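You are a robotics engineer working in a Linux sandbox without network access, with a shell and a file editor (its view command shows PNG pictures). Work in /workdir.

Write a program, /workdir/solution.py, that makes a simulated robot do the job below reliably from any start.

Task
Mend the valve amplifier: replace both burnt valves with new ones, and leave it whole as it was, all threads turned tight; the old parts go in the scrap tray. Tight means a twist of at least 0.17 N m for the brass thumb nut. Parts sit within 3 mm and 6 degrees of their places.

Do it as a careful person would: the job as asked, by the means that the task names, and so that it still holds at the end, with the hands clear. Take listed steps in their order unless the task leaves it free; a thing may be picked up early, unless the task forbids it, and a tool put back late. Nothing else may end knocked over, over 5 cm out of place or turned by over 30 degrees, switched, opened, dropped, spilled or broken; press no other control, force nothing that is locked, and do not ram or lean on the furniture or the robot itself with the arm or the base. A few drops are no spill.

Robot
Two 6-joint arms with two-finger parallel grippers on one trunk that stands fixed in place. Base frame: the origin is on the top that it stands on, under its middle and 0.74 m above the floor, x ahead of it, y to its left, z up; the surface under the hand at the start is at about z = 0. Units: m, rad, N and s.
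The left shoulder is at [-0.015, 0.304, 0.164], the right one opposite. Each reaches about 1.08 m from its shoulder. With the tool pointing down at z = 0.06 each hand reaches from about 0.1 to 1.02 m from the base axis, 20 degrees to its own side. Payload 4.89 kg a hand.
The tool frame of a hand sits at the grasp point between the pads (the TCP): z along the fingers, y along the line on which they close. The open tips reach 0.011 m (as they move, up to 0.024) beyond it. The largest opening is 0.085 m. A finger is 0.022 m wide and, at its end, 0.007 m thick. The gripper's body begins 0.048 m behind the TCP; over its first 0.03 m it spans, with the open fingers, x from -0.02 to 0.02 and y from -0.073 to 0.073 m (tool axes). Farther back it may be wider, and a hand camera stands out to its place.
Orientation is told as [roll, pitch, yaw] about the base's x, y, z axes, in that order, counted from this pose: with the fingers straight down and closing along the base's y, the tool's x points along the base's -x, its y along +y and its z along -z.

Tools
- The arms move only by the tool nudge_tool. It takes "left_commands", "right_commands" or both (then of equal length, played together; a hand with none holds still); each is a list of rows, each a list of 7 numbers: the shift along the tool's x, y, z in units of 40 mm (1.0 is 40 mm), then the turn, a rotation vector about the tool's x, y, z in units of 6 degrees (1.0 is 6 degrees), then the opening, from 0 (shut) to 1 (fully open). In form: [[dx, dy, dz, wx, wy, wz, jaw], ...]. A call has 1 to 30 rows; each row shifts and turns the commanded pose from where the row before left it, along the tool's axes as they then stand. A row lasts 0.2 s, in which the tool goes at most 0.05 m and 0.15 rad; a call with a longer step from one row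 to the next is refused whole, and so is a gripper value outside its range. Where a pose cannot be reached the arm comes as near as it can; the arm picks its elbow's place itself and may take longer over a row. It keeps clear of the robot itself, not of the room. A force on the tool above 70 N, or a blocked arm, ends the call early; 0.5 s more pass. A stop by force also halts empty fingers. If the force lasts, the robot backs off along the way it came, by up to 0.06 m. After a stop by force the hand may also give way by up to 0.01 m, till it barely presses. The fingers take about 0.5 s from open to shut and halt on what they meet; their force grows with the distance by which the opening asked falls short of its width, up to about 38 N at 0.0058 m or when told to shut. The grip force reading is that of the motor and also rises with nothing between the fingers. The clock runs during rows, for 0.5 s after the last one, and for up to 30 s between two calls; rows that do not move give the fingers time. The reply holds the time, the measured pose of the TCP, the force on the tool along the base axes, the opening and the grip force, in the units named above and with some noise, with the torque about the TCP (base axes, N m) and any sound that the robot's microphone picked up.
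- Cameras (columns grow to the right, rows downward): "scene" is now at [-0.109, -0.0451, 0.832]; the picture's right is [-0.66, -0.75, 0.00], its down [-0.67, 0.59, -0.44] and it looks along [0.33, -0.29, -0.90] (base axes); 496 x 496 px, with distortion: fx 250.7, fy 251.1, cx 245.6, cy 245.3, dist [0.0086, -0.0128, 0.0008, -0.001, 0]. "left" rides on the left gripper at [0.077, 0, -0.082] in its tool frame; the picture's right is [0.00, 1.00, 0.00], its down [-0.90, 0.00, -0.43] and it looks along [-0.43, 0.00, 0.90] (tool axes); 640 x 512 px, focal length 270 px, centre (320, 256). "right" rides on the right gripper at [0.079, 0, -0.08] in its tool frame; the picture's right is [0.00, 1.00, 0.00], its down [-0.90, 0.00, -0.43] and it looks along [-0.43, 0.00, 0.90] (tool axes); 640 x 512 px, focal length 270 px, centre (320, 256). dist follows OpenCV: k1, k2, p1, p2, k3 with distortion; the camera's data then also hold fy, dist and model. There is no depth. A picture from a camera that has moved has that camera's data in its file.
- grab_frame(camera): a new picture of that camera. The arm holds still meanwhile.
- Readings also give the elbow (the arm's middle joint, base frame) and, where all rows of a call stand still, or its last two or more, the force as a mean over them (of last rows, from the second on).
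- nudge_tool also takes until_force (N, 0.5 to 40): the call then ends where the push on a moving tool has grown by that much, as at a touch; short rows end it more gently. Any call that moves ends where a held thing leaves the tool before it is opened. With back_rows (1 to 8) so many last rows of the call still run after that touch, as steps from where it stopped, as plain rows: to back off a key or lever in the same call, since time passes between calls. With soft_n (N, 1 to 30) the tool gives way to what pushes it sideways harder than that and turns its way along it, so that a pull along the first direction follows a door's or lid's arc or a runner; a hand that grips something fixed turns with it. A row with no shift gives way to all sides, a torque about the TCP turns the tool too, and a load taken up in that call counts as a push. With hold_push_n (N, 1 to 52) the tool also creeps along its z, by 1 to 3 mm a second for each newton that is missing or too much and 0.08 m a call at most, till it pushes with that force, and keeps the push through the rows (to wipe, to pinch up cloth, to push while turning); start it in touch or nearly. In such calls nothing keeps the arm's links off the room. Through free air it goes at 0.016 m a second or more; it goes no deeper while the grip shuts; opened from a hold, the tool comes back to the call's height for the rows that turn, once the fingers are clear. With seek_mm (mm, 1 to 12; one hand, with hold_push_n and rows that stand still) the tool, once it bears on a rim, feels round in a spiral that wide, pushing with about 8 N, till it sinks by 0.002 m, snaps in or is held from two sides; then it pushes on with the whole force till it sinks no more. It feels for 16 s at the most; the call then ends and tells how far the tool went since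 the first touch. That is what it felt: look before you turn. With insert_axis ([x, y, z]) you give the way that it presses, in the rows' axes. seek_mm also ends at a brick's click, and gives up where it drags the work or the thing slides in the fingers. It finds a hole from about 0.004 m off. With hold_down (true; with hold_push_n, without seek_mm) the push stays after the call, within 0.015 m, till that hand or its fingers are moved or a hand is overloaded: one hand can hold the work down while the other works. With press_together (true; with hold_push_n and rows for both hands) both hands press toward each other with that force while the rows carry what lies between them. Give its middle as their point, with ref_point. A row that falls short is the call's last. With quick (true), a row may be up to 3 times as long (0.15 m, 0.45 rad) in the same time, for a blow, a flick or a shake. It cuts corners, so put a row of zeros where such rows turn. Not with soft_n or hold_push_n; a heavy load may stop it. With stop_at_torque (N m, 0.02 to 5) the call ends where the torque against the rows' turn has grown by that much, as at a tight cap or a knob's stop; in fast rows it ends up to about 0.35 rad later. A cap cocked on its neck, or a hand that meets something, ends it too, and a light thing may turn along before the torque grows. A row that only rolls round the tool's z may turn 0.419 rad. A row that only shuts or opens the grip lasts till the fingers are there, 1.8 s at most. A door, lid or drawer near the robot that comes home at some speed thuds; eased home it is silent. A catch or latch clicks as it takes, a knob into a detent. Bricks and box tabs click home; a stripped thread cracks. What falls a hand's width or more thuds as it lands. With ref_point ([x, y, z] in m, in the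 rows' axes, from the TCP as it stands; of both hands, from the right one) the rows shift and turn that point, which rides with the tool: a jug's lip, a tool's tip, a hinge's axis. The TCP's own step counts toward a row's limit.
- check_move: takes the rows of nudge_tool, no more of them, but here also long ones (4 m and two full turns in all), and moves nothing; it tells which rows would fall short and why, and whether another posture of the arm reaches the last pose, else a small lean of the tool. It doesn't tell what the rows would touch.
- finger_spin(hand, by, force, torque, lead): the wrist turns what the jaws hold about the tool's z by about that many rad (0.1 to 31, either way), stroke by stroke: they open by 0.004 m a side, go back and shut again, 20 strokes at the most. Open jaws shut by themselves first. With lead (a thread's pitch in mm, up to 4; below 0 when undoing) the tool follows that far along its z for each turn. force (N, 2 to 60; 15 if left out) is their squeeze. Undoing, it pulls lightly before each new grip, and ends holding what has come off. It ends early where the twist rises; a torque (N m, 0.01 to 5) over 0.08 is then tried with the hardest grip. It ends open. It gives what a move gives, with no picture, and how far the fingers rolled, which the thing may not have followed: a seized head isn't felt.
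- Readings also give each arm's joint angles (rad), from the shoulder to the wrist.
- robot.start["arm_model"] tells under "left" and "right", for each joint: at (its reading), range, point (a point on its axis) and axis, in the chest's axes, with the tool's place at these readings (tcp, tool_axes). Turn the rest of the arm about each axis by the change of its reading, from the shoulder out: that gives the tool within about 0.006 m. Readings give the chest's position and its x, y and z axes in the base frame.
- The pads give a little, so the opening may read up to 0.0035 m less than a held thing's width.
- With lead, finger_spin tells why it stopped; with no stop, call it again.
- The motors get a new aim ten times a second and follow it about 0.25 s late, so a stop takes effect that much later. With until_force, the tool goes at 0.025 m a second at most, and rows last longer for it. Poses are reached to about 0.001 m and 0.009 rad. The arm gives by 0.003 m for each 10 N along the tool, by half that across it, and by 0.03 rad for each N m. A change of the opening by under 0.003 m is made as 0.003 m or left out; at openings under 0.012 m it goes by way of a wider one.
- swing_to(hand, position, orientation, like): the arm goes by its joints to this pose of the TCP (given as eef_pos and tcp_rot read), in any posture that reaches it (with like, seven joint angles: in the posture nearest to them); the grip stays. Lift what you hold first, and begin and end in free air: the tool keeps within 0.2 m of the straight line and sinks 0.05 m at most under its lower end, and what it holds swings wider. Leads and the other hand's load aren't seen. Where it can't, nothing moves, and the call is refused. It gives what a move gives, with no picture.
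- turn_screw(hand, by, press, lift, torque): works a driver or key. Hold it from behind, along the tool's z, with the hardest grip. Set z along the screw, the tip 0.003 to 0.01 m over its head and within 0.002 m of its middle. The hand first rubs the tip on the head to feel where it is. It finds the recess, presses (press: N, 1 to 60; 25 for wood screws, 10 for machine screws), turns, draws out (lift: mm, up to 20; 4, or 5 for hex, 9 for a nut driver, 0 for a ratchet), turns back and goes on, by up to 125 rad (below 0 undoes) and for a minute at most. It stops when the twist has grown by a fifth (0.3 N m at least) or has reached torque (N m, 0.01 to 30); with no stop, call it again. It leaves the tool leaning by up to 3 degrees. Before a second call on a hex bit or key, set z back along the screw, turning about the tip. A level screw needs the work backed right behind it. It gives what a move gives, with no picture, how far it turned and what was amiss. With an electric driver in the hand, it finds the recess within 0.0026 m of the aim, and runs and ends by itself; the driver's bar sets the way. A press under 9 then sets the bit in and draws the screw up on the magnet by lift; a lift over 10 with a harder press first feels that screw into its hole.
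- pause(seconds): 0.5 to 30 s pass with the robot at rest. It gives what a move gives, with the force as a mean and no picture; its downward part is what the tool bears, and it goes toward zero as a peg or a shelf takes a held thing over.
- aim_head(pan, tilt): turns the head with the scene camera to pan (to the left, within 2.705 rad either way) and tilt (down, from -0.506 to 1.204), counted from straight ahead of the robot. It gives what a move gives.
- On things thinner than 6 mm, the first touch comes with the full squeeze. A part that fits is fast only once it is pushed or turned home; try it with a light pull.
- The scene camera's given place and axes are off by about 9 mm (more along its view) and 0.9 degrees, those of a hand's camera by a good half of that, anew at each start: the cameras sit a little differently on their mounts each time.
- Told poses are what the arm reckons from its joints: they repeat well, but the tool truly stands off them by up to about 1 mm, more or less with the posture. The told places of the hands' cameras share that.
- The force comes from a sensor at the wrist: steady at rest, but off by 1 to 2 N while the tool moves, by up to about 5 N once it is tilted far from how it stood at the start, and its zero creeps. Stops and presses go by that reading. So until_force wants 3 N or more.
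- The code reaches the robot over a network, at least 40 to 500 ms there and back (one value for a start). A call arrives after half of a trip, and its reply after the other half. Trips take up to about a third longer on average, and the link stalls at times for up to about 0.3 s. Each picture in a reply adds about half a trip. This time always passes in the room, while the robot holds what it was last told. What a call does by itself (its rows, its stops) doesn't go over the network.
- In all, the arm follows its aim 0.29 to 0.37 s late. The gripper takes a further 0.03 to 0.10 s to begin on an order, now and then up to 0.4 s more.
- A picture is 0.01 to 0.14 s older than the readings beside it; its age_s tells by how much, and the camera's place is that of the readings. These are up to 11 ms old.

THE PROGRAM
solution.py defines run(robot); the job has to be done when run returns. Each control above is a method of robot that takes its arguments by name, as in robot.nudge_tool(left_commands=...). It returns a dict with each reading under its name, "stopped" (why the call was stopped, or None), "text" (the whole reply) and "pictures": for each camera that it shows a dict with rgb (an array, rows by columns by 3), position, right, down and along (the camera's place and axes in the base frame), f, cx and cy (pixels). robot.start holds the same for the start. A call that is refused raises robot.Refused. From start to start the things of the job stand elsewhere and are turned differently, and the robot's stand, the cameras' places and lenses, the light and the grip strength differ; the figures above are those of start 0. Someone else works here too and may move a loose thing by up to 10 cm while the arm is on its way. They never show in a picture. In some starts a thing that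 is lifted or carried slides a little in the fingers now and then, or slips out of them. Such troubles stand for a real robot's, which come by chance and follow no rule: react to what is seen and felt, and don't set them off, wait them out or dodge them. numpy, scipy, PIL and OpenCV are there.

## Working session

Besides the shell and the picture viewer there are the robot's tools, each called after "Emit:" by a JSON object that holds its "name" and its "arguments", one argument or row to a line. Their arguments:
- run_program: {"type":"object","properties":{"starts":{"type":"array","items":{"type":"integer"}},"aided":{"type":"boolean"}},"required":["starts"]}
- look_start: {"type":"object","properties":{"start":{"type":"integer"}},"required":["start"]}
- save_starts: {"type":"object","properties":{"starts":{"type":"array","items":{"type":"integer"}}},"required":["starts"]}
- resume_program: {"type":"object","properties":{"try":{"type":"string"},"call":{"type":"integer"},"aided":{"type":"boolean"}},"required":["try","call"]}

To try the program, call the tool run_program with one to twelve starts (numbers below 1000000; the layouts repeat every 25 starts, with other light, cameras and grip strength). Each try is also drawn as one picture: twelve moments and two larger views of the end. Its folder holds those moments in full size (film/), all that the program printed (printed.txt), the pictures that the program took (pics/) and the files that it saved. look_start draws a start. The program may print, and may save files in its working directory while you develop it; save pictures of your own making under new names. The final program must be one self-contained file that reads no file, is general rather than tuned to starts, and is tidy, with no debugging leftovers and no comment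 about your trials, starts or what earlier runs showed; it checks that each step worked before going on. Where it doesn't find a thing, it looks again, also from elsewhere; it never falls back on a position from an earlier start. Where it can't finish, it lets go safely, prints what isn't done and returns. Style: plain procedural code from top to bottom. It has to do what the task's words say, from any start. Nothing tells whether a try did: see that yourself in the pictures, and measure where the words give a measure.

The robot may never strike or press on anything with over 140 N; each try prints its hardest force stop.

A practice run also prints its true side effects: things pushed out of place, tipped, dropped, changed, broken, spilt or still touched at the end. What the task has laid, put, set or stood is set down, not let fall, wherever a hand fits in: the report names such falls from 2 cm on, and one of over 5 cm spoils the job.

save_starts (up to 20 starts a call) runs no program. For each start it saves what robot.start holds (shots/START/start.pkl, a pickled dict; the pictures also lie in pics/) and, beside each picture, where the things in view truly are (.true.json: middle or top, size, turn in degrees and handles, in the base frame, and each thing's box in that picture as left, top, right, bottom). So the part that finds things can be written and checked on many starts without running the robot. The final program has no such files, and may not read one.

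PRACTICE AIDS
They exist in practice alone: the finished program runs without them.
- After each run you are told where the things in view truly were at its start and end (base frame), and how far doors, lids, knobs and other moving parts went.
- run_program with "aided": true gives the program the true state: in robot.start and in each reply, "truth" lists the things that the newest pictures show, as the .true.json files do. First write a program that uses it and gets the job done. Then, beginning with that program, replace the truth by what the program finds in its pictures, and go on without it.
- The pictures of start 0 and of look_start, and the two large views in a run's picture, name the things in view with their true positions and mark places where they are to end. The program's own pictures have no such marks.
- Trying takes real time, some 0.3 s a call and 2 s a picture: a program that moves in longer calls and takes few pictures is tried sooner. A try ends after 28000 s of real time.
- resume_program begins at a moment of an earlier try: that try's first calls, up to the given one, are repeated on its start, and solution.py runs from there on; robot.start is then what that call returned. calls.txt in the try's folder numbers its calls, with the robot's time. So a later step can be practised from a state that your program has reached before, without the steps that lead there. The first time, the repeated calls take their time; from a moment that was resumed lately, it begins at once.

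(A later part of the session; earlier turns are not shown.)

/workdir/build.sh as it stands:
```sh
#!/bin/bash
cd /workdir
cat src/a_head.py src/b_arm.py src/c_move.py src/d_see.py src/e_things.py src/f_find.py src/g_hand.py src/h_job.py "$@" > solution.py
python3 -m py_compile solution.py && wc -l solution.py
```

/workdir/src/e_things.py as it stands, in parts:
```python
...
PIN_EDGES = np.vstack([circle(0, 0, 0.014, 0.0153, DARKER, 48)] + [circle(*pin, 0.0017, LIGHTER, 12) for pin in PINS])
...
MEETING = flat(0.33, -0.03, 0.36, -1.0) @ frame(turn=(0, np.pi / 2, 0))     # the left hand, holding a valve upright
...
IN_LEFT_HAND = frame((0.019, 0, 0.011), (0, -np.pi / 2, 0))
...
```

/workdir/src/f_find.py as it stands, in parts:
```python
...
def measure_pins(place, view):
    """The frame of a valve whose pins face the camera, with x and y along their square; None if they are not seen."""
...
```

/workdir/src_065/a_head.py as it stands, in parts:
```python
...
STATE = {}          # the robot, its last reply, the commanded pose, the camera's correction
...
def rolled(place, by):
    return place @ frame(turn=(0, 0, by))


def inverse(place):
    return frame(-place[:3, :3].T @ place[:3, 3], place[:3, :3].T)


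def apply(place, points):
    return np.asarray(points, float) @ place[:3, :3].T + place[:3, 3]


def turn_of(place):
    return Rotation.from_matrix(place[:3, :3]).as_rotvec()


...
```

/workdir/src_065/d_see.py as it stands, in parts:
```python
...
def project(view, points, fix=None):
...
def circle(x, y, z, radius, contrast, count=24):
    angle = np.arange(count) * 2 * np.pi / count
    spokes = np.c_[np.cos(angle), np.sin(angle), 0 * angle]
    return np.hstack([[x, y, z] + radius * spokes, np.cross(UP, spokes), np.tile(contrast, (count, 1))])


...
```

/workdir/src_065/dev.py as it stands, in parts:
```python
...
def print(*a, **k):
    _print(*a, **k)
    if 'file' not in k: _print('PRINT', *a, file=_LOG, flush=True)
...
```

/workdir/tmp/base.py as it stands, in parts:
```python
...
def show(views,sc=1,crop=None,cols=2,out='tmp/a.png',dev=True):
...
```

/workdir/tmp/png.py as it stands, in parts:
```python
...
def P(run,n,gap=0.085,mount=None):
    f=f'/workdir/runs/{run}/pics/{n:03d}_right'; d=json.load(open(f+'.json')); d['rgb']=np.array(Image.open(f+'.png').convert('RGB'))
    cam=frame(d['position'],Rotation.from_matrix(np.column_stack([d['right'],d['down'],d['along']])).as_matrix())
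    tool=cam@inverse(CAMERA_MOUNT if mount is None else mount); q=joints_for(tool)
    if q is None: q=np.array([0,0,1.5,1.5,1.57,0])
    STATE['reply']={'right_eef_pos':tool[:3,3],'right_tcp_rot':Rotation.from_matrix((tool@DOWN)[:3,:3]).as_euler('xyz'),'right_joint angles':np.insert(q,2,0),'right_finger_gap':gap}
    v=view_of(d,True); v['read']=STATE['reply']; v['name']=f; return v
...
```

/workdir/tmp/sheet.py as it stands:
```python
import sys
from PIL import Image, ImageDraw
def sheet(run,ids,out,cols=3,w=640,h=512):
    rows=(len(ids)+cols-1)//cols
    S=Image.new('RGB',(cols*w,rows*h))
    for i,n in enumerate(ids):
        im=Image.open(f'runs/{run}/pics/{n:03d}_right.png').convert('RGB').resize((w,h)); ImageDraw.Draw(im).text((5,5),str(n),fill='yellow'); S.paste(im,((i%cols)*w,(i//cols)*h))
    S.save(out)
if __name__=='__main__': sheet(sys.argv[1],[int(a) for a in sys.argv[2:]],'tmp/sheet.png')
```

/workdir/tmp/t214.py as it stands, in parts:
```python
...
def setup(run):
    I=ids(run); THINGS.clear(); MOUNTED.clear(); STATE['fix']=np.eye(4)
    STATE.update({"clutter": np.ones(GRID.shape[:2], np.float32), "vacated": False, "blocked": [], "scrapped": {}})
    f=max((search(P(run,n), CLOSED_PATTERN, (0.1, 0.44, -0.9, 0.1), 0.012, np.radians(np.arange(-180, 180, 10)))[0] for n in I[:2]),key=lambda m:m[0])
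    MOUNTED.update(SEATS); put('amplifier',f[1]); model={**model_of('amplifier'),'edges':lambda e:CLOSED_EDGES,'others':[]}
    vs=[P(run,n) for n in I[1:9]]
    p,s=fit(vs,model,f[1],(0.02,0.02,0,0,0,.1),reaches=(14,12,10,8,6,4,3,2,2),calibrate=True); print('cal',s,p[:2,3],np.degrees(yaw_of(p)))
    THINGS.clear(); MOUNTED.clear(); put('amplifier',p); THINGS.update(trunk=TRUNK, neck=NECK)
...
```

Emit:
{"name": "resume_program", "arguments": {
  "try": "065_start214",
  "call": 322
}}

```text
start 214: the program ran to its end; ended at 1096 s after 43 calls; force stops 0; side effects: amp bar is still touched; picture: runs/068_start214/film.png
truly, at the start (base frame, m): valve amplifier middle [0.354, -0.534, 0.086], turned -92.0 degrees; valve cage middle [0.326, -0.533, 0.117], turned -92.0 degrees; valve middle [0.151, -0.759, 0.015], turned -75.0 degrees; valve middle [0.328, -0.795, 0.015], turned -66.0 degrees; brass thumb nut middle [0.329, -0.456, 0.165], turned -92.0 degrees; brass thumb nut middle [0.323, -0.611, 0.165], turned -92.0 degrees; burnt valve middle [0.328, -0.49, 0.099], turned -92.0 degrees; burnt valve middle [0.325, -0.577, 0.099], turned -92.0 degrees; scrap tray top [0.298, -0.283, 0.004], turned -90.0 degrees; blue mini plug middle [0.321, -0.925, 0.006], turned 90.0 degrees; white mini plug middle [0.321, -0.885, 0.006], turned 90.0 degrees; blue mini plug middle [0.321, -0.965, 0.006], turned 90.0 degrees; white mini plug middle [0.321, -0.845, 0.006], turned 90.0 degrees; green mini plug middle [0.321, -1.005, 0.006], turned 90.0 degrees; reel platter middle [0.361, -0.085, 0.006], turned -90.0 degrees; tape machine knob middle [0.421, -0.115, 0.009], turned -90.0 degrees
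truly, at the end (base frame, m): valve amplifier middle [0.354, -0.534, 0.086], turned -92.0 degrees; valve retainer bar middle [0.119, -0.665, 0.056], turned -136.0 degrees; valve cage middle [0.12, -0.082, 0.062], turned -90.0 degrees; brass thumb nut middle [0.411, -0.363, 0.007], turned -102.0 degrees; brass thumb nut middle [0.42, -0.304, 0.007], turned -16.0 degrees; burnt valve middle [0.26, -0.28, 0.019], turned 4.0 degrees; burnt valve middle [0.313, -0.292, 0.019], turned -14.0 degrees; scrap tray top [0.298, -0.283, 0.004], turned -90.0 degrees; valve holder middle [0.267, -0.724, 0.011], turned -92.0 degrees; white synth lead middle [0.439, -0.865, 0.002]; blue synth lead middle [0.44, -0.945, 0.002]
held bar False 0.02
```

```bash
cd /workdir && ./build.sh && awk 'length>120{print FILENAME": "FNR}' solution.py; python -m pyflakes solution.py 2>/dev/null; grep -n "pickle\|open(\|DEV" solution.py; cp solution.py final_069.py; rm -rf src_069; cp -r src src_069; sed -n '/^def on_edge/,/^def find_tray/p' solution.py
```

```text
2309 solution.py
def on_edge(y, roll):
    """The pose of a part that is rolled about the edge of its foot at y."""
    return frame((0, y, 0), (-roll, 0, 0)) @ frame((0, -y, 0))


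def set_upright(name):
    """Take the tipped cage or bar, and set it on an edge at such a slant that it rights itself."""
    fetch(f"tipped {name}", 0.13)
    STATE["handy"] = False
    if name == "cage":
        hold("cage", STATE["held"]["grip"] @ CAGE_WHEN_TIPPED)
        set_down("cage", [handy_tools("cage")], on_edge(0.027, 0.28))
        STATE["fallen"] = "cage"
    else:
        set_down("tipped bar", [flat(0, 0.016) @ handy_tools("tipped bar")], on_edge(0.006, 0.65))
        STATE["fallen"] = "tipped bar"
    recover()
    if name not in THINGS:
        raise Trouble(f"the {name} still lies on its side")


def find_tray():
```

Emit:
{"name": "run_program", "arguments": {
  "starts": [233,220,234,235,236,237,238,239,240,241,242,243]
}}

```text
start 233: the program ran to its end; ended at 1553 s after 482 calls; force stops 0; side effects: none; picture: runs/069_start233/film.png
truly, at the start (base frame, m): valve amplifier middle [0.213, -0.218, 0.086], turned -65.0 degrees; valve cage middle [0.188, -0.229, 0.117], turned -65.0 degrees; valve middle [0.249, -0.484, 0.015], turned 83.0 degrees; valve middle [0.422, -0.176, 0.015], turned 83.0 degrees; brass thumb nut middle [0.155, -0.158, 0.165], turned -65.0 degrees; brass thumb nut middle [0.221, -0.3, 0.165], turned -65.0 degrees; scrap tray top [0.369, 0.06, 0.004], turned -77.0 degrees; amplifier leaflet middle [0.585, -0.175, 0.233], turned -90.0 degrees; scrap tray middle [0.369, 0.06, 0.016], turned -77.0 degrees
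truly, at the end (base frame, m): valve amplifier middle [0.21, -0.218, 0.086], turned -65.0 degrees; valve cage middle [0.185, -0.229, 0.117], turned -65.0 degrees; valve middle [0.203, -0.27, 0.099], turned -65.0 degrees; valve middle [0.166, -0.19, 0.099], turned -65.0 degrees; brass thumb nut middle [0.152, -0.159, 0.165], turned -83.0 degrees; brass thumb nut middle [0.218, -0.301, 0.165], turned 70.0 degrees; burnt valve middle [0.344, 0.049, 0.019], turned 30.0 degrees; burnt valve middle [0.389, 0.056, 0.019], turned 17.0 degrees; scrap tray top [0.369, 0.059, 0.004], turned -76.0 degrees; amplifier leaflet middle [0.585, -0.175, 0.233], turned -90.0 degrees; scrap tray middle [0.369, 0.059, 0.016], turned -76.0 degrees
The amplifier is mended.

start 220: the program ran to its end; ended at 1650 s after 537 calls; force stops 0; side effects: none; picture: runs/069_start220/film.png
truly, at the start (base frame, m): valve amplifier middle [0.285, -0.292, 0.086], turned -69.0 degrees; valve cage middle [0.258, -0.301, 0.117], turned -69.0 degrees; valve middle [0.309, -0.598, 0.015], turned -113.0 degrees; valve middle [0.258, -0.301, 0.099], turned -69.0 degrees; valve middle [0.17, -0.484, 0.015], turned -109.0 degrees; brass thumb nut middle [0.231, -0.228, 0.165], turned -69.0 degrees; brass thumb nut middle [0.286, -0.374, 0.165], turned -69.0 degrees; burnt valve middle [0.243, -0.26, 0.099], turned -69.0 degrees; burnt valve middle [0.274, -0.343, 0.099], turned -69.0 degrees; scrap tray top [0.328, -0.023, 0.004], turned -100.0 degrees; amplifier leaflet middle [0.585, -0.275, 0.233], turned -90.0 degrees; green mini plug middle [0.321, -0.845, 0.006], turned 90.0 degrees; desktop synthesizer middle [0.426, -1.05, 0.032], turned -90.0 degrees; tape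 machine knob middle [0.421, 0.085, 0.009], turned -90.0 degrees; scrap tray middle [0.328, -0.023, 0.016], turned -100.0 degrees
truly, at the end (base frame, m): valve amplifier middle [0.281, -0.291, 0.086], turned -69.0 degrees; valve cage middle [0.255, -0.3, 0.117], turned -69.0 degrees; valve middle [0.255, -0.301, 0.099], turned -69.0 degrees; brass thumb nut middle [0.226, -0.228, 0.165], turned -119.0 degrees; brass thumb nut middle [0.283, -0.374, 0.165], turned 62.0 degrees; burnt valve middle [0.286, -0.018, 0.019], turned 0.0 degrees; burnt valve middle [0.354, -0.036, 0.019], turned -23.0 degrees; scrap tray top [0.328, -0.023, 0.004], turned -100.0 degrees; amplifier leaflet middle [0.585, -0.275, 0.233], turned -90.0 degrees; scrap tray middle [0.328, -0.023, 0.016], turned -100.0 degrees
set_aside: the cage has slipped out of the fingers
The amplifier is mended.

start 234: the program ran to its end; ended at 1600 s after 458 calls; force stops 0; side effects: none; picture: runs/069_start234/film.png
truly, at the start (base frame, m): valve amplifier middle [0.222, -0.21, 0.086], turned -105.0 degrees; valve cage middle [0.195, -0.203, 0.117], turned -105.0 degrees; valve middle [0.42, -0.343, 0.015], turned 77.0 degrees; valve middle [0.195, -0.203, 0.099], turned -105.0 degrees; valve middle [0.423, -0.285, 0.015], turned 58.0 degrees; brass thumb nut middle [0.216, -0.127, 0.165], turned -105.0 degrees; brass thumb nut middle [0.174, -0.278, 0.165], turned -105.0 degrees; burnt valve middle [0.207, -0.16, 0.099], turned -105.0 degrees; scrap tray top [0.393, 0.058, 0.004], turned -115.0 degrees; amplifier leaflet middle [0.585, -0.175, 0.233], turned -90.0 degrees; valve holder middle [0.296, -0.43, 0.011], turned -90.0 degrees; scrap tray middle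 [0.393, 0.058, 0.016], turned -115.0 degrees; white mini plug middle [0.321, -0.545, 0.006], turned 90.0 degrees; tape machine knob middle [0.421, 0.185, 0.009], turned -90.0 degrees
truly, at the end (base frame, m): valve amplifier middle [0.22, -0.211, 0.086], turned -106.0 degrees; valve cage middle [0.193, -0.203, 0.117], turned -106.0 degrees; valve middle [0.181, -0.245, 0.099], turned -106.0 degrees; valve middle [0.193, -0.203, 0.099], turned -106.0 degrees; valve middle [0.206, -0.161, 0.099], turned -106.0 degrees; brass thumb nut middle [0.215, -0.128, 0.165], turned -148.0 degrees; brass thumb nut middle [0.171, -0.278, 0.165], turned -98.0 degrees; burnt valve middle [0.366, 0.07, 0.019], turned -6.0 degrees; burnt valve middle [0.423, 0.037, 0.019], turned 11.0 degrees; scrap tray top [0.393, 0.058, 0.004], turned -114.0 degrees; amplifier leaflet middle [0.585, -0.175, 0.233], turned -90.0 degrees; scrap tray middle [0.393, 0.058, 0.016], turned -114.0 degrees
The amplifier is mended.

start 235: the program ran to its end; ended at 1582 s after 429 calls; force stops 0; side effects: none; picture: runs/069_start235/film.png
truly, at the start (base frame, m): valve amplifier middle [0.235, -0.207, 0.086], turned -97.0 degrees; valve cage middle [0.208, -0.204, 0.117], turned -97.0 degrees; valve middle [0.343, -0.397, 0.015], turned 168.0 degrees; valve middle [0.426, -0.303, 0.015], turned 30.0 degrees; brass thumb nut middle [0.217, -0.126, 0.165], turned -97.0 degrees; brass thumb nut middle [0.198, -0.281, 0.165], turned -97.0 degrees; burnt valve middle [0.202, -0.248, 0.099], turned -97.0 degrees; scrap tray top [0.388, 0.057, 0.004], turned -54.0 degrees; amplifier leaflet middle [0.585, -0.175, 0.233], turned -90.0 degrees; scrap tray middle [0.388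, 0.057, 0.016], turned -54.0 degrees; tape machine knob middle [0.421, 0.185, 0.009], turned -90.0 degrees
truly, at the end (base frame, m): valve amplifier middle [0.234, -0.207, 0.086], turned -97.0 degrees; valve cage middle [0.206, -0.204, 0.117], turned -97.0 degrees; valve middle [0.212, -0.161, 0.099], turned -97.0 degrees; valve middle [0.201, -0.248, 0.099], turned -97.0 degrees; brass thumb nut middle [0.216, -0.127, 0.165], turned -144.0 degrees; brass thumb nut middle [0.197, -0.282, 0.165], turned -125.0 degrees; burnt valve middle [0.352, 0.043, 0.019], turned 50.0 degrees; burnt valve middle [0.415, 0.058, 0.019], turned 5.0 degrees; scrap tray top [0.389, 0.056, 0.004], turned -54.0 degrees; amplifier leaflet middle [0.585, -0.175, 0.233], turned -90.0 degrees; scrap tray middle [0.389, 0.056, 0.016], turned -54.0 degrees
The amplifier is mended.

start 236: the program ran to its end; ended at 1729 s after 494 calls; force stops 0; side effects: none; picture: runs/069_start236/film.png
truly, at the start (base frame, m): valve amplifier middle [0.304, -0.354, 0.086], turned -42.0 degrees; valve cage middle [0.286, -0.375, 0.117], turned -42.0 degrees; valve middle [0.27, -0.536, 0.015], turned 92.0 degrees; valve middle [0.178, -0.678, 0.015], turned 155.0 degrees; brass thumb nut middle [0.228, -0.324, 0.165], turned -42.0 degrees; brass thumb nut middle [0.344, -0.427, 0.165], turned -42.0 degrees; scrap tray top [0.28, -0.117, 0.004], turned -103.0 degrees; amplifier leaflet middle [0.585, -0.375, 0.233], turned -90.0 degrees; tape machine knob middle [0.421, -0.015, 0.009], turned -90.0 degrees; empty gold reel middle [0.468, 0.098, 0.013], turned -90.0 degrees; reel platter middle [0.361, 0.015, 0.006], turned -90.0 degrees; reel nut middle [0.361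, 0.085, 0.007], turned -90.0 degrees; tape machine knob middle [0.301, 0.015, 0.009], turned -90.0 degrees
truly, at the end (base frame, m): valve amplifier middle [0.301, -0.352, 0.086], turned -41.0 degrees; valve cage middle [0.282, -0.372, 0.117], turned -42.0 degrees; brass thumb nut middle [0.224, -0.321, 0.165], turned -97.0 degrees; brass thumb nut middle [0.341, -0.424, 0.165], turned -89.0 degrees; burnt valve middle [0.241, -0.119, 0.019], turned -7.0 degrees; burnt valve middle [0.304, -0.131, 0.019], turned -27.0 degrees; scrap tray top [0.28, -0.118, 0.004], turned -103.0 degrees; amplifier leaflet middle [0.585, -0.375, 0.233], turned -90.0 degrees; scrap tray middle [0.28, -0.118, 0.016], turned -103.0 degrees
The amplifier is mended.

start 237: the program ran to its end; ended at 1446 s after 442 calls; force stops 0; side effects: none; picture: runs/069_start237/film.png
truly, at the start (base frame, m): valve amplifier middle [0.308, -0.175, 0.086], turned -108.0 degrees; valve cage middle [0.281, -0.166, 0.117], turned -108.0 degrees; valve middle [0.358, -0.48, 0.015], turned 76.0 degrees; valve middle [0.242, -0.353, 0.015], turned -36.0 degrees; brass thumb nut middle [0.305, -0.092, 0.165], turned -108.0 degrees; brass thumb nut middle [0.257, -0.24, 0.165], turned -108.0 degrees; burnt valve middle [0.295, -0.124, 0.099], turned -108.0 degrees; burnt valve middle [0.268, -0.208, 0.099], turned -108.0 degrees; scrap tray top [0.181, 0.064, 0.004], turned -103.0 degrees; amplifier leaflet middle [0.585, -0.175, 0.233], turned -90.0 degrees; valve holder middle [0.296, -0.43, 0.011], turned -90.0 degrees; white mini plug middle [0.321, -0.545, 0.006], turned 90.0 degrees; white synth lead middle [0.439, -0.565, 0.002]; white mini plug middle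 [0.321, -0.585, 0.006], turned 90.0 degrees; blue mini plug middle [0.321, -0.625, 0.006], turned 90.0 degrees; blue synth lead middle [0.439, -0.645, 0.002]
truly, at the end (base frame, m): valve amplifier middle [0.307, -0.175, 0.086], turned -108.0 degrees; valve cage middle [0.28, -0.166, 0.117], turned -107.0 degrees; valve middle [0.267, -0.208, 0.099], turned -108.0 degrees; valve middle [0.28, -0.166, 0.099], turned -108.0 degrees; valve middle [0.294, -0.125, 0.099], turned -108.0 degrees; brass thumb nut middle [0.304, -0.092, 0.165], turned 148.0 degrees; brass thumb nut middle [0.256, -0.24, 0.165], turned -131.0 degrees; burnt valve middle [0.225, 0.057, 0.019], turned -29.0 degrees; burnt valve middle [0.174, 0.055, 0.019], turned -10.0 degrees; scrap tray top [0.181, 0.064, 0.004], turned -103.0 degrees; amplifier leaflet middle [0.585, -0.175, 0.233], turned -90.0 degrees; valve holder middle [0.296, -0.43, 0.011], turned -90.0 degrees
The amplifier is mended.

start 238: the program ran to its end; ended at 1694 s after 507 calls; force stops 0; side effects: none; picture: runs/069_start238/film.png
truly, at the start (base frame, m): valve amplifier middle [0.274, -0.357, 0.086], turned -68.0 degrees; valve cage middle [0.248, -0.368, 0.117], turned -68.0 degrees; valve middle [0.369, -0.622, 0.015], turned 113.0 degrees; valve middle [0.248, -0.368, 0.099], turned -68.0 degrees; valve middle [0.116, -0.606, 0.015], turned -147.0 degrees; brass thumb nut middle [0.218, -0.296, 0.165], turned -68.0 degrees; brass thumb nut middle [0.277, -0.44, 0.165], turned -68.0 degrees; burnt valve middle [0.264, -0.409, 0.099], turned -68.0 degrees; scrap tray top [0.159, -0.083, 0.004], turned -82.0 degrees; amplifier leaflet middle [0.535, -0.325, 0.233], turned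 -90.0 degrees; tape machine knob middle [0.371, 0.035, 0.009], turned -90.0 degrees
truly, at the end (base frame, m): valve amplifier middle [0.275, -0.358, 0.086], turned -67.0 degrees; valve cage middle [0.249, -0.369, 0.117], turned -67.0 degrees; valve middle [0.249, -0.368, 0.099], turned -67.0 degrees; brass thumb nut middle [0.219, -0.296, 0.165], turned -59.0 degrees; brass thumb nut middle [0.279, -0.441, 0.165], turned -154.0 degrees; burnt valve middle [0.211, -0.088, 0.019], turned 173.0 degrees; burnt valve middle [0.121, -0.091, 0.019], turned -35.0 degrees; scrap tray top [0.159, -0.084, 0.004], turned -82.0 degrees; amplifier leaflet middle [0.535, -0.325, 0.233], turned -90.0 degrees; scrap tray middle [0.159, -0.084, 0.016], turned -82.0 degrees
The amplifier is mended.

start 239: the program ran to its end; ended at 1385 s after 411 calls; force stops 0; side effects: none; picture: runs/069_start239/film.png
truly, at the start (base frame, m): valve amplifier middle [0.354, -0.535, 0.086], turned -92.0 degrees; valve cage middle [0.326, -0.534, 0.117], turned -92.0 degrees; valve middle [0.151, -0.759, 0.015], turned -75.0 degrees; valve middle [0.328, -0.795, 0.015], turned -66.0 degrees; brass thumb nut middle [0.329, -0.456, 0.165], turned -92.0 degrees; brass thumb nut middle [0.323, -0.612, 0.165], turned -92.0 degrees; burnt valve middle [0.324, -0.578, 0.099], turned -92.0 degrees; scrap tray top [0.298, -0.283, 0.004], turned -90.0 degrees; empty gold reel middle [0.468, -0.002, 0.013], turned -90.0 degrees; tape machine leaflet middle [0.648, 0.26, 0.218], turned -90.0 degrees; tape machine knob middle [0.421, -0.115, 0.009], turned -90.0 degrees; reel nut middle [0.361, -0.015, 0.007], turned -90.0 degrees; guide roller middle [0.361, 0.05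, 0.009], turned -90.0 degrees; reel platter middle [0.361, -0.085, 0.006], turned -90.0 degrees; blue mini plug middle [0.321, -0.925, 0.006], turned 90.0 degrees; white mini plug middle [0.321, -0.885, 0.006], turned 90.0 degrees
truly, at the end (base frame, m): valve amplifier middle [0.353, -0.534, 0.086], turned -92.0 degrees; valve cage middle [0.325, -0.533, 0.117], turned -92.0 degrees; brass thumb nut middle [0.328, -0.455, 0.165], turned -149.0 degrees; brass thumb nut middle [0.322, -0.611, 0.165], turned -150.0 degrees; burnt valve middle [0.25, -0.282, 0.019], turned 14.0 degrees; burnt valve middle [0.31, -0.292, 0.019], turned -9.0 degrees; scrap tray top [0.297, -0.284, 0.004], turned -90.0 degrees; scrap tray middle [0.297, -0.284, 0.016], turned -90.0 degrees; amplifier leaflet middle [0.585, -0.475, 0.233], turned -90.0 degrees; tape machine knob middle [0.301, -0.085, 0.009], turned -90.0 degrees
The amplifier is mended.

start 240: the program ran to its end; ended at 898 s after 313 calls; force stops 0; side effects: amp valve is still touched; picture: runs/069_start240/film.png
truly, at the start (base frame, m): valve amplifier middle [0.262, -0.256, 0.086], turned -59.0 degrees; valve cage middle [0.238, -0.27, 0.117], turned -59.0 degrees; valve middle [0.23, -0.567, 0.015], turned -116.0 degrees; valve middle [0.339, -0.474, 0.015], turned 161.0 degrees; brass thumb nut middle [0.198, -0.203, 0.165], turned -59.0 degrees; brass thumb nut middle [0.278, -0.337, 0.165], turned -59.0 degrees; burnt valve middle [0.26, -0.308, 0.099], turned -59.0 degrees; scrap tray top [0.345, 0.028, 0.004], turned -95.0 degrees; amplifier leaflet middle [0.535, -0.225, 0.233], turned -90.0 degrees; valve holder middle [0.246, -0.48, 0.011], turned -90.0 degrees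; white mini plug middle [0.299, -0.596, 0.006], turned 91.0 degrees; scrap tray middle [0.345, 0.028, 0.016], turned -95.0 degrees; white synth lead middle [0.417, -0.613, 0.002]; white mini plug middle [0.3, -0.636, 0.006], turned 91.0 degrees
truly, at the end (base frame, m): valve amplifier middle [0.284, -0.23, 0.086], turned -58.0 degrees; valve retainer bar middle [0.16, 0.125, 0.006], turned 135.0 degrees; valve cage middle [0.13, -0.035, 0.062], turned 90.0 degrees; valve middle [0.23, -0.567, 0.015], turned -116.0 degrees; valve middle [0.26, -0.245, 0.099], turned -58.0 degrees; valve middle [0.327, -0.045, 0.338], turned -64.0 degrees; brass thumb nut middle [0.211, -0.084, 0.007], turned -150.0 degrees; brass thumb nut middle [0.21, -0.026, 0.007], turned 34.0 degrees; burnt valve middle [0.329, 0.019, 0.019], turned -172.0 degrees; burnt valve middle [0.373, 0.013, 0.019], turned 7.0 degrees; scrap tray top [0.345, 0.025, 0.004], turned -95.0 degrees; amplifier leaflet middle [0.535, -0.225, 0.233], turned -90.0 degrees; scrap tray middle [0.345, 0.025, 0.016], turned -95.0 degrees; tape machine knob middle [0.371, 0.135, 0.009], turned -90.0 degrees; reel platter middle [0.311, 0.165, 0.006], turned -90.0 degrees; tape machine knob middle [0.251, 0.165, 0.009], turned -90.0 degrees
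plug_in: the left hand did not close on the valve
plug_in: the valve's pins are not to be seen
plug_in: the valve's pins are not to be seen
plug_in: the valve's pins are not to be seen
plug_in: the valve's pins are not to be seen
plug_in: the valve's pins are not to be seen
plug_in: the valve's pins are not to be seen
Stopped: plug_in failed again and again. Not done: swap valves, close amplifier, slide amplifier back, draw hand back

start 241: the program ran to its end; ended at 1556 s after 491 calls; force stops 0; side effects: none; picture: runs/069_start241/film.png
truly, at the start (base frame, m): valve amplifier middle [0.253, -0.608, 0.086], turned -79.0 degrees; valve cage middle [0.225, -0.613, 0.117], turned -79.0 degrees; valve middle [0.422, -0.755, 0.015], turned -91.0 degrees; valve middle [0.256, -0.875, 0.015], turned -116.0 degrees; brass thumb nut middle [0.211, -0.536, 0.165], turned -79.0 degrees; brass thumb nut middle [0.24, -0.69, 0.165], turned -79.0 degrees; scrap tray top [0.307, -0.352, 0.004], turned -84.0 degrees; guide roller middle [0.361, -0.05, 0.009], turned -90.0 degrees; reel nut middle [0.361, -0.115, 0.007], turned -90.0 degrees; capstan sleeve middle [0.301, -0.05, 0.009], turned -90.0 degrees; empty gold reel middle [0.468, -0.102, 0.013], turned -90.0 degrees; pinch roller middle [0.301, -0.115, 0.009], turned -90.0 degrees; valve holder middle [0.212, -0.808, 0.011], turned -103.0 degrees; reel platter middle [0.361, -0.185, 0.006], turned -90.0 degrees; white mini plug middle [0.321, -0.945, 0.006], turned 90.0 degrees; tape machine leaflet middle [0.648, 0.16, 0.218], turned -90.0 degrees
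truly, at the end (base frame, m): valve amplifier middle [0.25, -0.609, 0.086], turned -80.0 degrees; valve cage middle [0.222, -0.615, 0.117], turned -80.0 degrees; valve middle [0.215, -0.571, 0.099], turned 100.0 degrees; brass thumb nut middle [0.209, -0.537, 0.165], turned -106.0 degrees; brass thumb nut middle [0.237, -0.691, 0.165], turned 45.0 degrees; burnt valve middle [0.357, -0.35, 0.019], turned -160.0 degrees; burnt valve middle [0.277, -0.36, 0.019], turned -33.0 degrees; scrap tray top [0.307, -0.352, 0.004], turned -84.0 degrees; scrap tray middle [0.307, -0.352, 0.016], turned -84.0 degrees; tape machine knob middle [0.301, -0.185, 0.009], turned -90.0 degrees; reel platter middle [0.361, -0.185, 0.006], turned -90.0 degrees; tape machine knob middle [0.421, -0.215, 0.009], turned -90.0 degrees; roller cap middle [0.246, -0.17, 0.006], turned -90.0 degrees; pinch roller middle [0.301, -0.115, 0.009], turned -90.0 degrees; reel nut middle [0.361, -0.115, 0.007], turned -90.0 degrees; roller cap middle [0.246, -0.11, 0.006], turned -90.0 degrees
The amplifier is mended.

start 242: the program ran to its end; ended at 1651 s after 465 calls; force stops 0; side effects: none; picture: runs/069_start242/film.png
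truly, at the start (base frame, m): valve amplifier middle [0.301, -0.172, 0.086], turned -105.0 degrees; valve cage middle [0.274, -0.165, 0.117], turned -105.0 degrees; valve middle [0.438, -0.38, 0.015], turned 165.0 degrees; valve middle [0.274, -0.165, 0.099], turned -105.0 degrees; valve middle [0.195, -0.384, 0.015], turned -93.0 degrees; brass thumb nut middle [0.294, -0.09, 0.165], turned -105.0 degrees; brass thumb nut middle [0.254, -0.24, 0.165], turned -105.0 degrees; burnt valve middle [0.286, -0.122, 0.099], turned -105.0 degrees; burnt valve middle [0.263, -0.207, 0.099], turned -105.0 degrees; scrap tray top [0.309, 0.068, 0.004], turned -103.0 degrees; amplifier leaflet middle [0.585, -0.175, 0.233], turned -90.0 degrees; valve holder middle [0.35, -0.431, 0.011], turned -90.0 degrees; white synth lead middle [0.439, -0.565, 0.002]
truly, at the end (base frame, m): valve amplifier middle [0.301, -0.172, 0.086], turned -105.0 degrees; valve cage middle [0.274, -0.165, 0.117], turned -104.0 degrees; valve middle [0.262, -0.208, 0.099], turned -15.0 degrees; valve middle [0.274, -0.165, 0.099], turned -105.0 degrees; valve middle [0.285, -0.122, 0.099], turned -105.0 degrees; brass thumb nut middle [0.293, -0.09, 0.165], turned 178.0 degrees; brass thumb nut middle [0.254, -0.241, 0.165], turned -15.0 degrees; burnt valve middle [0.283, 0.089, 0.019], turned 12.0 degrees; burnt valve middle [0.334, 0.053, 0.019], turned -7.0 degrees; scrap tray top [0.309, 0.069, 0.004], turned -103.0 degrees; amplifier leaflet middle [0.585, -0.175, 0.233], turned -90.0 degrees; valve holder middle [0.35, -0.431, 0.011], turned -90.0 degrees
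The amplifier is mended.

start 243: the program ran to its end; ended at 1519 s after 476 calls; force stops 0; side effects: none; picture: runs/069_start243/film.png
truly, at the start (base frame, m): valve amplifier middle [0.245, -0.195, 0.086], turned -77.0 degrees; valve cage middle [0.218, -0.201, 0.117], turned -77.0 degrees; valve middle [0.285, -0.385, 0.015], turned 114.0 degrees; valve middle [0.231, -0.356, 0.015], turned 76.0 degrees; brass thumb nut middle [0.201, -0.125, 0.165], turned -77.0 degrees; brass thumb nut middle [0.235, -0.277, 0.165], turned -77.0 degrees; scrap tray top [0.358, 0.027, 0.004], turned -91.0 degrees; amplifier leaflet middle [0.535, -0.225, 0.233], turned -90.0 degrees; scrap tray middle [0.358, 0.027, 0.016], turned -91.0 degrees; tape machine knob middle [0.371, 0.135, 0.009], turned -90.0 degrees; valve holder middle [0.246, -0.48, 0.011], turned -90.0 degrees
truly, at the end (base frame, m): valve amplifier middle [0.263, -0.178, 0.086], turned -76.0 degrees; valve cage middle [0.237, -0.185, 0.117], turned -76.0 degrees; brass thumb nut middle [0.217, -0.109, 0.165], turned -94.0 degrees; brass thumb nut middle [0.255, -0.26, 0.165], turned 49.0 degrees; burnt valve middle [0.323, 0.029, 0.019], turned 22.0 degrees; burnt valve middle [0.381, 0.019, 0.019], turned 16.0 degrees; scrap tray top [0.358, 0.026, 0.004], turned -90.0 degrees; amplifier leaflet middle [0.535, -0.225, 0.233], turned -90.0 degrees; valve holder middle [0.246, -0.48, 0.011], turned -90.0 degrees
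The amplifier is mended.
```

```bash
cd /workdir; python - <<'E'
exec(open('tmp/sheet.py').read().split("if __name__")[0])
import glob,os
I=sorted(int(os.path.basename(f)[:3]) for f in glob.glob('runs/069_start240/pics/*_right.png'))
print(I); I=I[-19:-10]
sheet('069_start240',I,'tmp/sheet.png',cols=3,w=640,h=512)
E
tail -105 runs/069_start240/calls.txt | awk '{print $1,$2,substr($4,1,5)}' | tr '\n' ';'
```

```text
[0, 6, 11, 16, 21, 26, 31, 36, 41, 46, 51, 56, 62, 68, 77, 82, 91, 96, 100, 105, 110, 124, 133, 146, 154, 162, 166, 174, 182, 186, 194, 198, 208, 214, 218, 228, 235, 241, 248, 261, 275, 289, 293, 299, 303, 308, 312, 317, 321, 326, 330, 335, 339, 344, 348]
209 779.5 nudge;210 782.6 nudge;211 783.7 nudge;212 784.8 check;213 786.0 nudge;214 787.1 nudge;215 787.3 grab_;216 788.9 nudge;217 792.1 nudge;218 793.2 nudge;219 795.4 nudge;220 796.9 nudge;221 797.1 check;222 800.3 nudge;223 806.8 nudge;224 807.8 nudge;225 808.0 check;226 813.4 nudge;227 814.5 nudge;228 814.6 grab_;229 815.8 nudge;230 818.2 nudge;231 820.0 nudge;232 821.8 nudge;233 823.5 nudge;234 823.7 check;235 829.0 nudge;236 830.0 nudge;237 831.1 nudge;238 831.3 check;239 836.7 nudge;240 837.8 nudge;241 838.0 grab_;242 839.1 nudge;243 840.1 nudge;244 841.0 nudge;245 842.2 nudge;246 843.9 nudge;247 845.1 nudge;248 846.2 nudge;249 848.2 nudge;250 849.4 nudge;251 852.5 nudge;252 852.7 check;253 856.5 nudge;254 857.6 nudge;255 857.7 grab_;256 858.1 check;257 859.1 nudge;258 860.2 nudge;259 860.4 grab_;260 861.6 nudge;261 861.7 check;262 862.7 nudge;263 863.8 nudge;264 864.0 grab_;265 864.4 check;266 865.3 nudge;267 866.5 nudge;268 866.6 grab_;269 867.8 nudge;270 868.1 check;271 869.0 nudge;272 870.2 nudge;273 870.3 grab_;274 870.7 check;275 871.7 nudge;276 872.9 nudge;277 873.0 grab_;278 874.1 nudge;279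 874.3 check;280 875.2 nudge;281 876.4 nudge;282 876.5 grab_;283 876.9 check;284 877.9 nudge;285 879.0 nudge;286 879.2 grab_;287 880.4 nudge;288 880.5 check;289 881.5 nudge;290 882.6 nudge;291 882.8 grab_;292 883.2 check;293 884.1 nudge;294 885.3 nudge;295 885.5 grab_;296 886.6 nudge;297 886.8 check;298 887.7 nudge;299 888.9 nudge;300 889.0 grab_;301 889.4 check;302 890.3 nudge;303 891.5 nudge;304 891.6 grab_;305 892.8 nudge;306 893.0 check;307 894.0 nudge;308 895.1 nudge;309 895.2 grab_;310 895.7 check;311 896.6 nudge;312 897.8 nudge;313 897.9 grab_;
```

View /workdir/tmp/sheet.png

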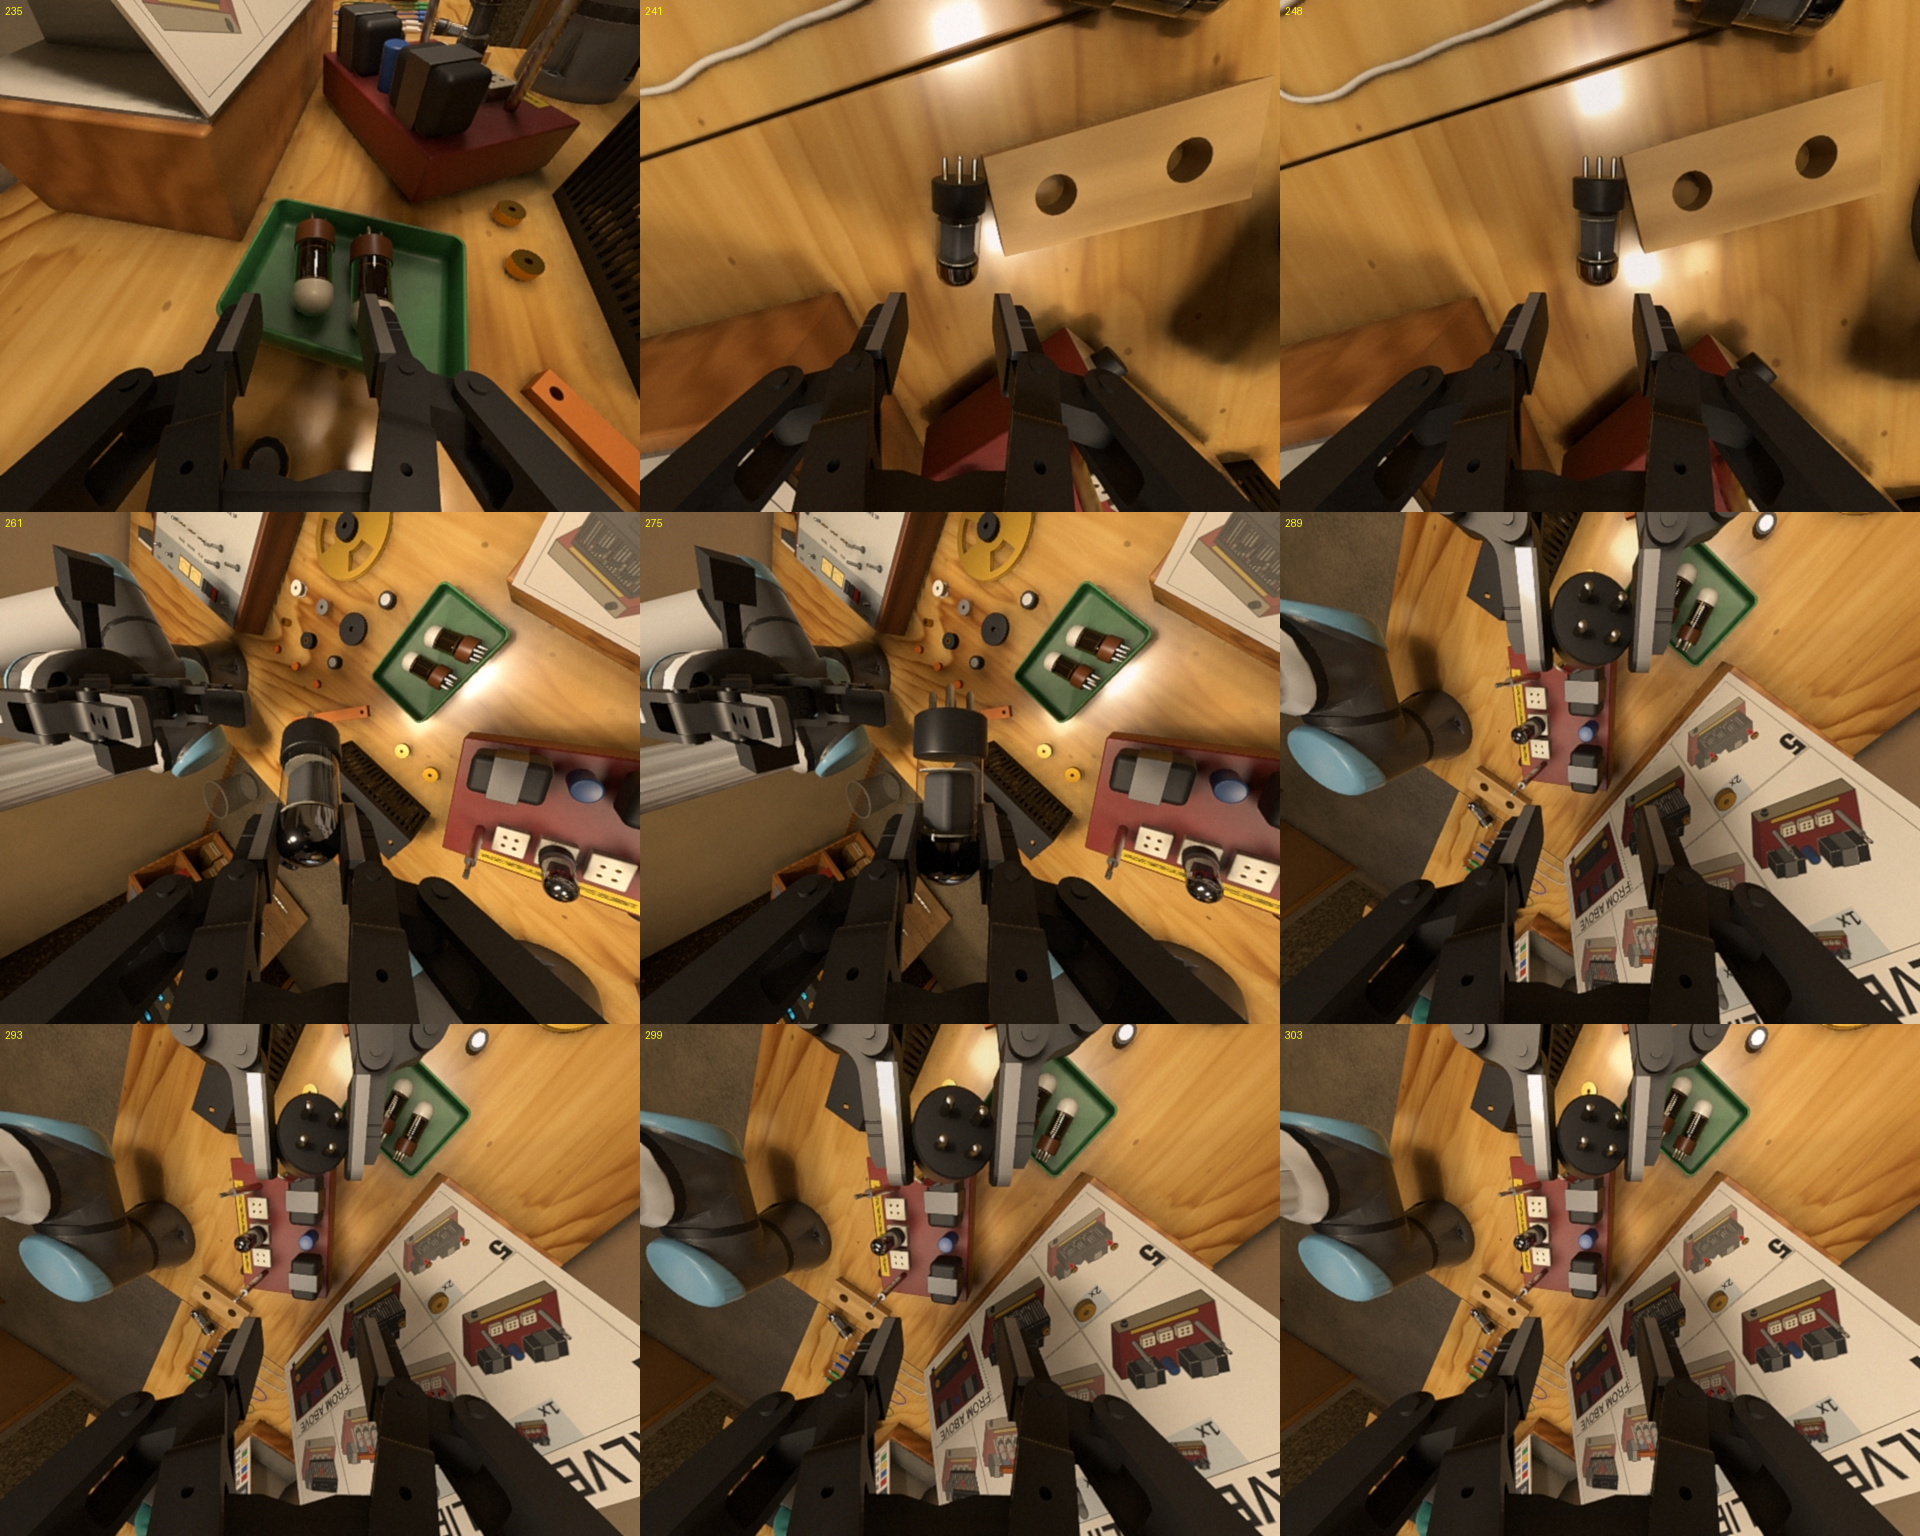

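```bash
cd /workdir && cat > tmp/t240.py <<'E'
__name__='x'; exec(open('tmp/t214.py').read())
def pins_test(run,ns,ims):
    place0=rolled(MEETING,2.9)@IN_LEFT_HAND
    for n in ns:
        v=P(run,n,0.045); r=measure_pins(place0,v)
        found,miss,trust=STATE['dev']; share=np.sum((np.abs(miss)<1.3)&(trust>.1))/len(trust)
        print(run,n,round(share,2),None if r is None else ((inverse(place0)@r)[:3,3]*1e3,np.degrees(turn_of(inverse(place0)@r))))
        im=show([v],sc=3,crop=(240,30,400,190),out=None)[0]
        for q in project(v,apply(place0,PIN_EDGES[:48,:3])): cv2.circle(im,tuple(int(a) for a in (q-(240,30))*3),1,(255,255,0),-1)
        ims.append(im)
if True:
    ims=[]
    run='069_start240'; setup(run); pins_test(run,(289,293,299,303),ims)
    run='065_start230'; setup(run); pins_test(run,(284,338),ims)
    sheet(ims,3)
E
python tmp/t240.py
```

```text
cal 0.9215813350615684 [ 0.2379 -0.2707] -59.36301815042918
069_start240 289 0.44 None
069_start240 293 0.42 None
069_start240 299 0.31 None
069_start240 303 0.28 None
cal 0.9285714285714286 [ 0.2356 -0.6327] -48.67545282108075
065_start230 284 0.88 (array([-0.855 , -0.9622,  3.1412]), array([-0.0543,  0.2899, 11.0938]))
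065_start230 338 0.82 (array([-0.3535, -1.2017,  2.1748]), array([-0.2818,  0.3552, 29.6744]))
```

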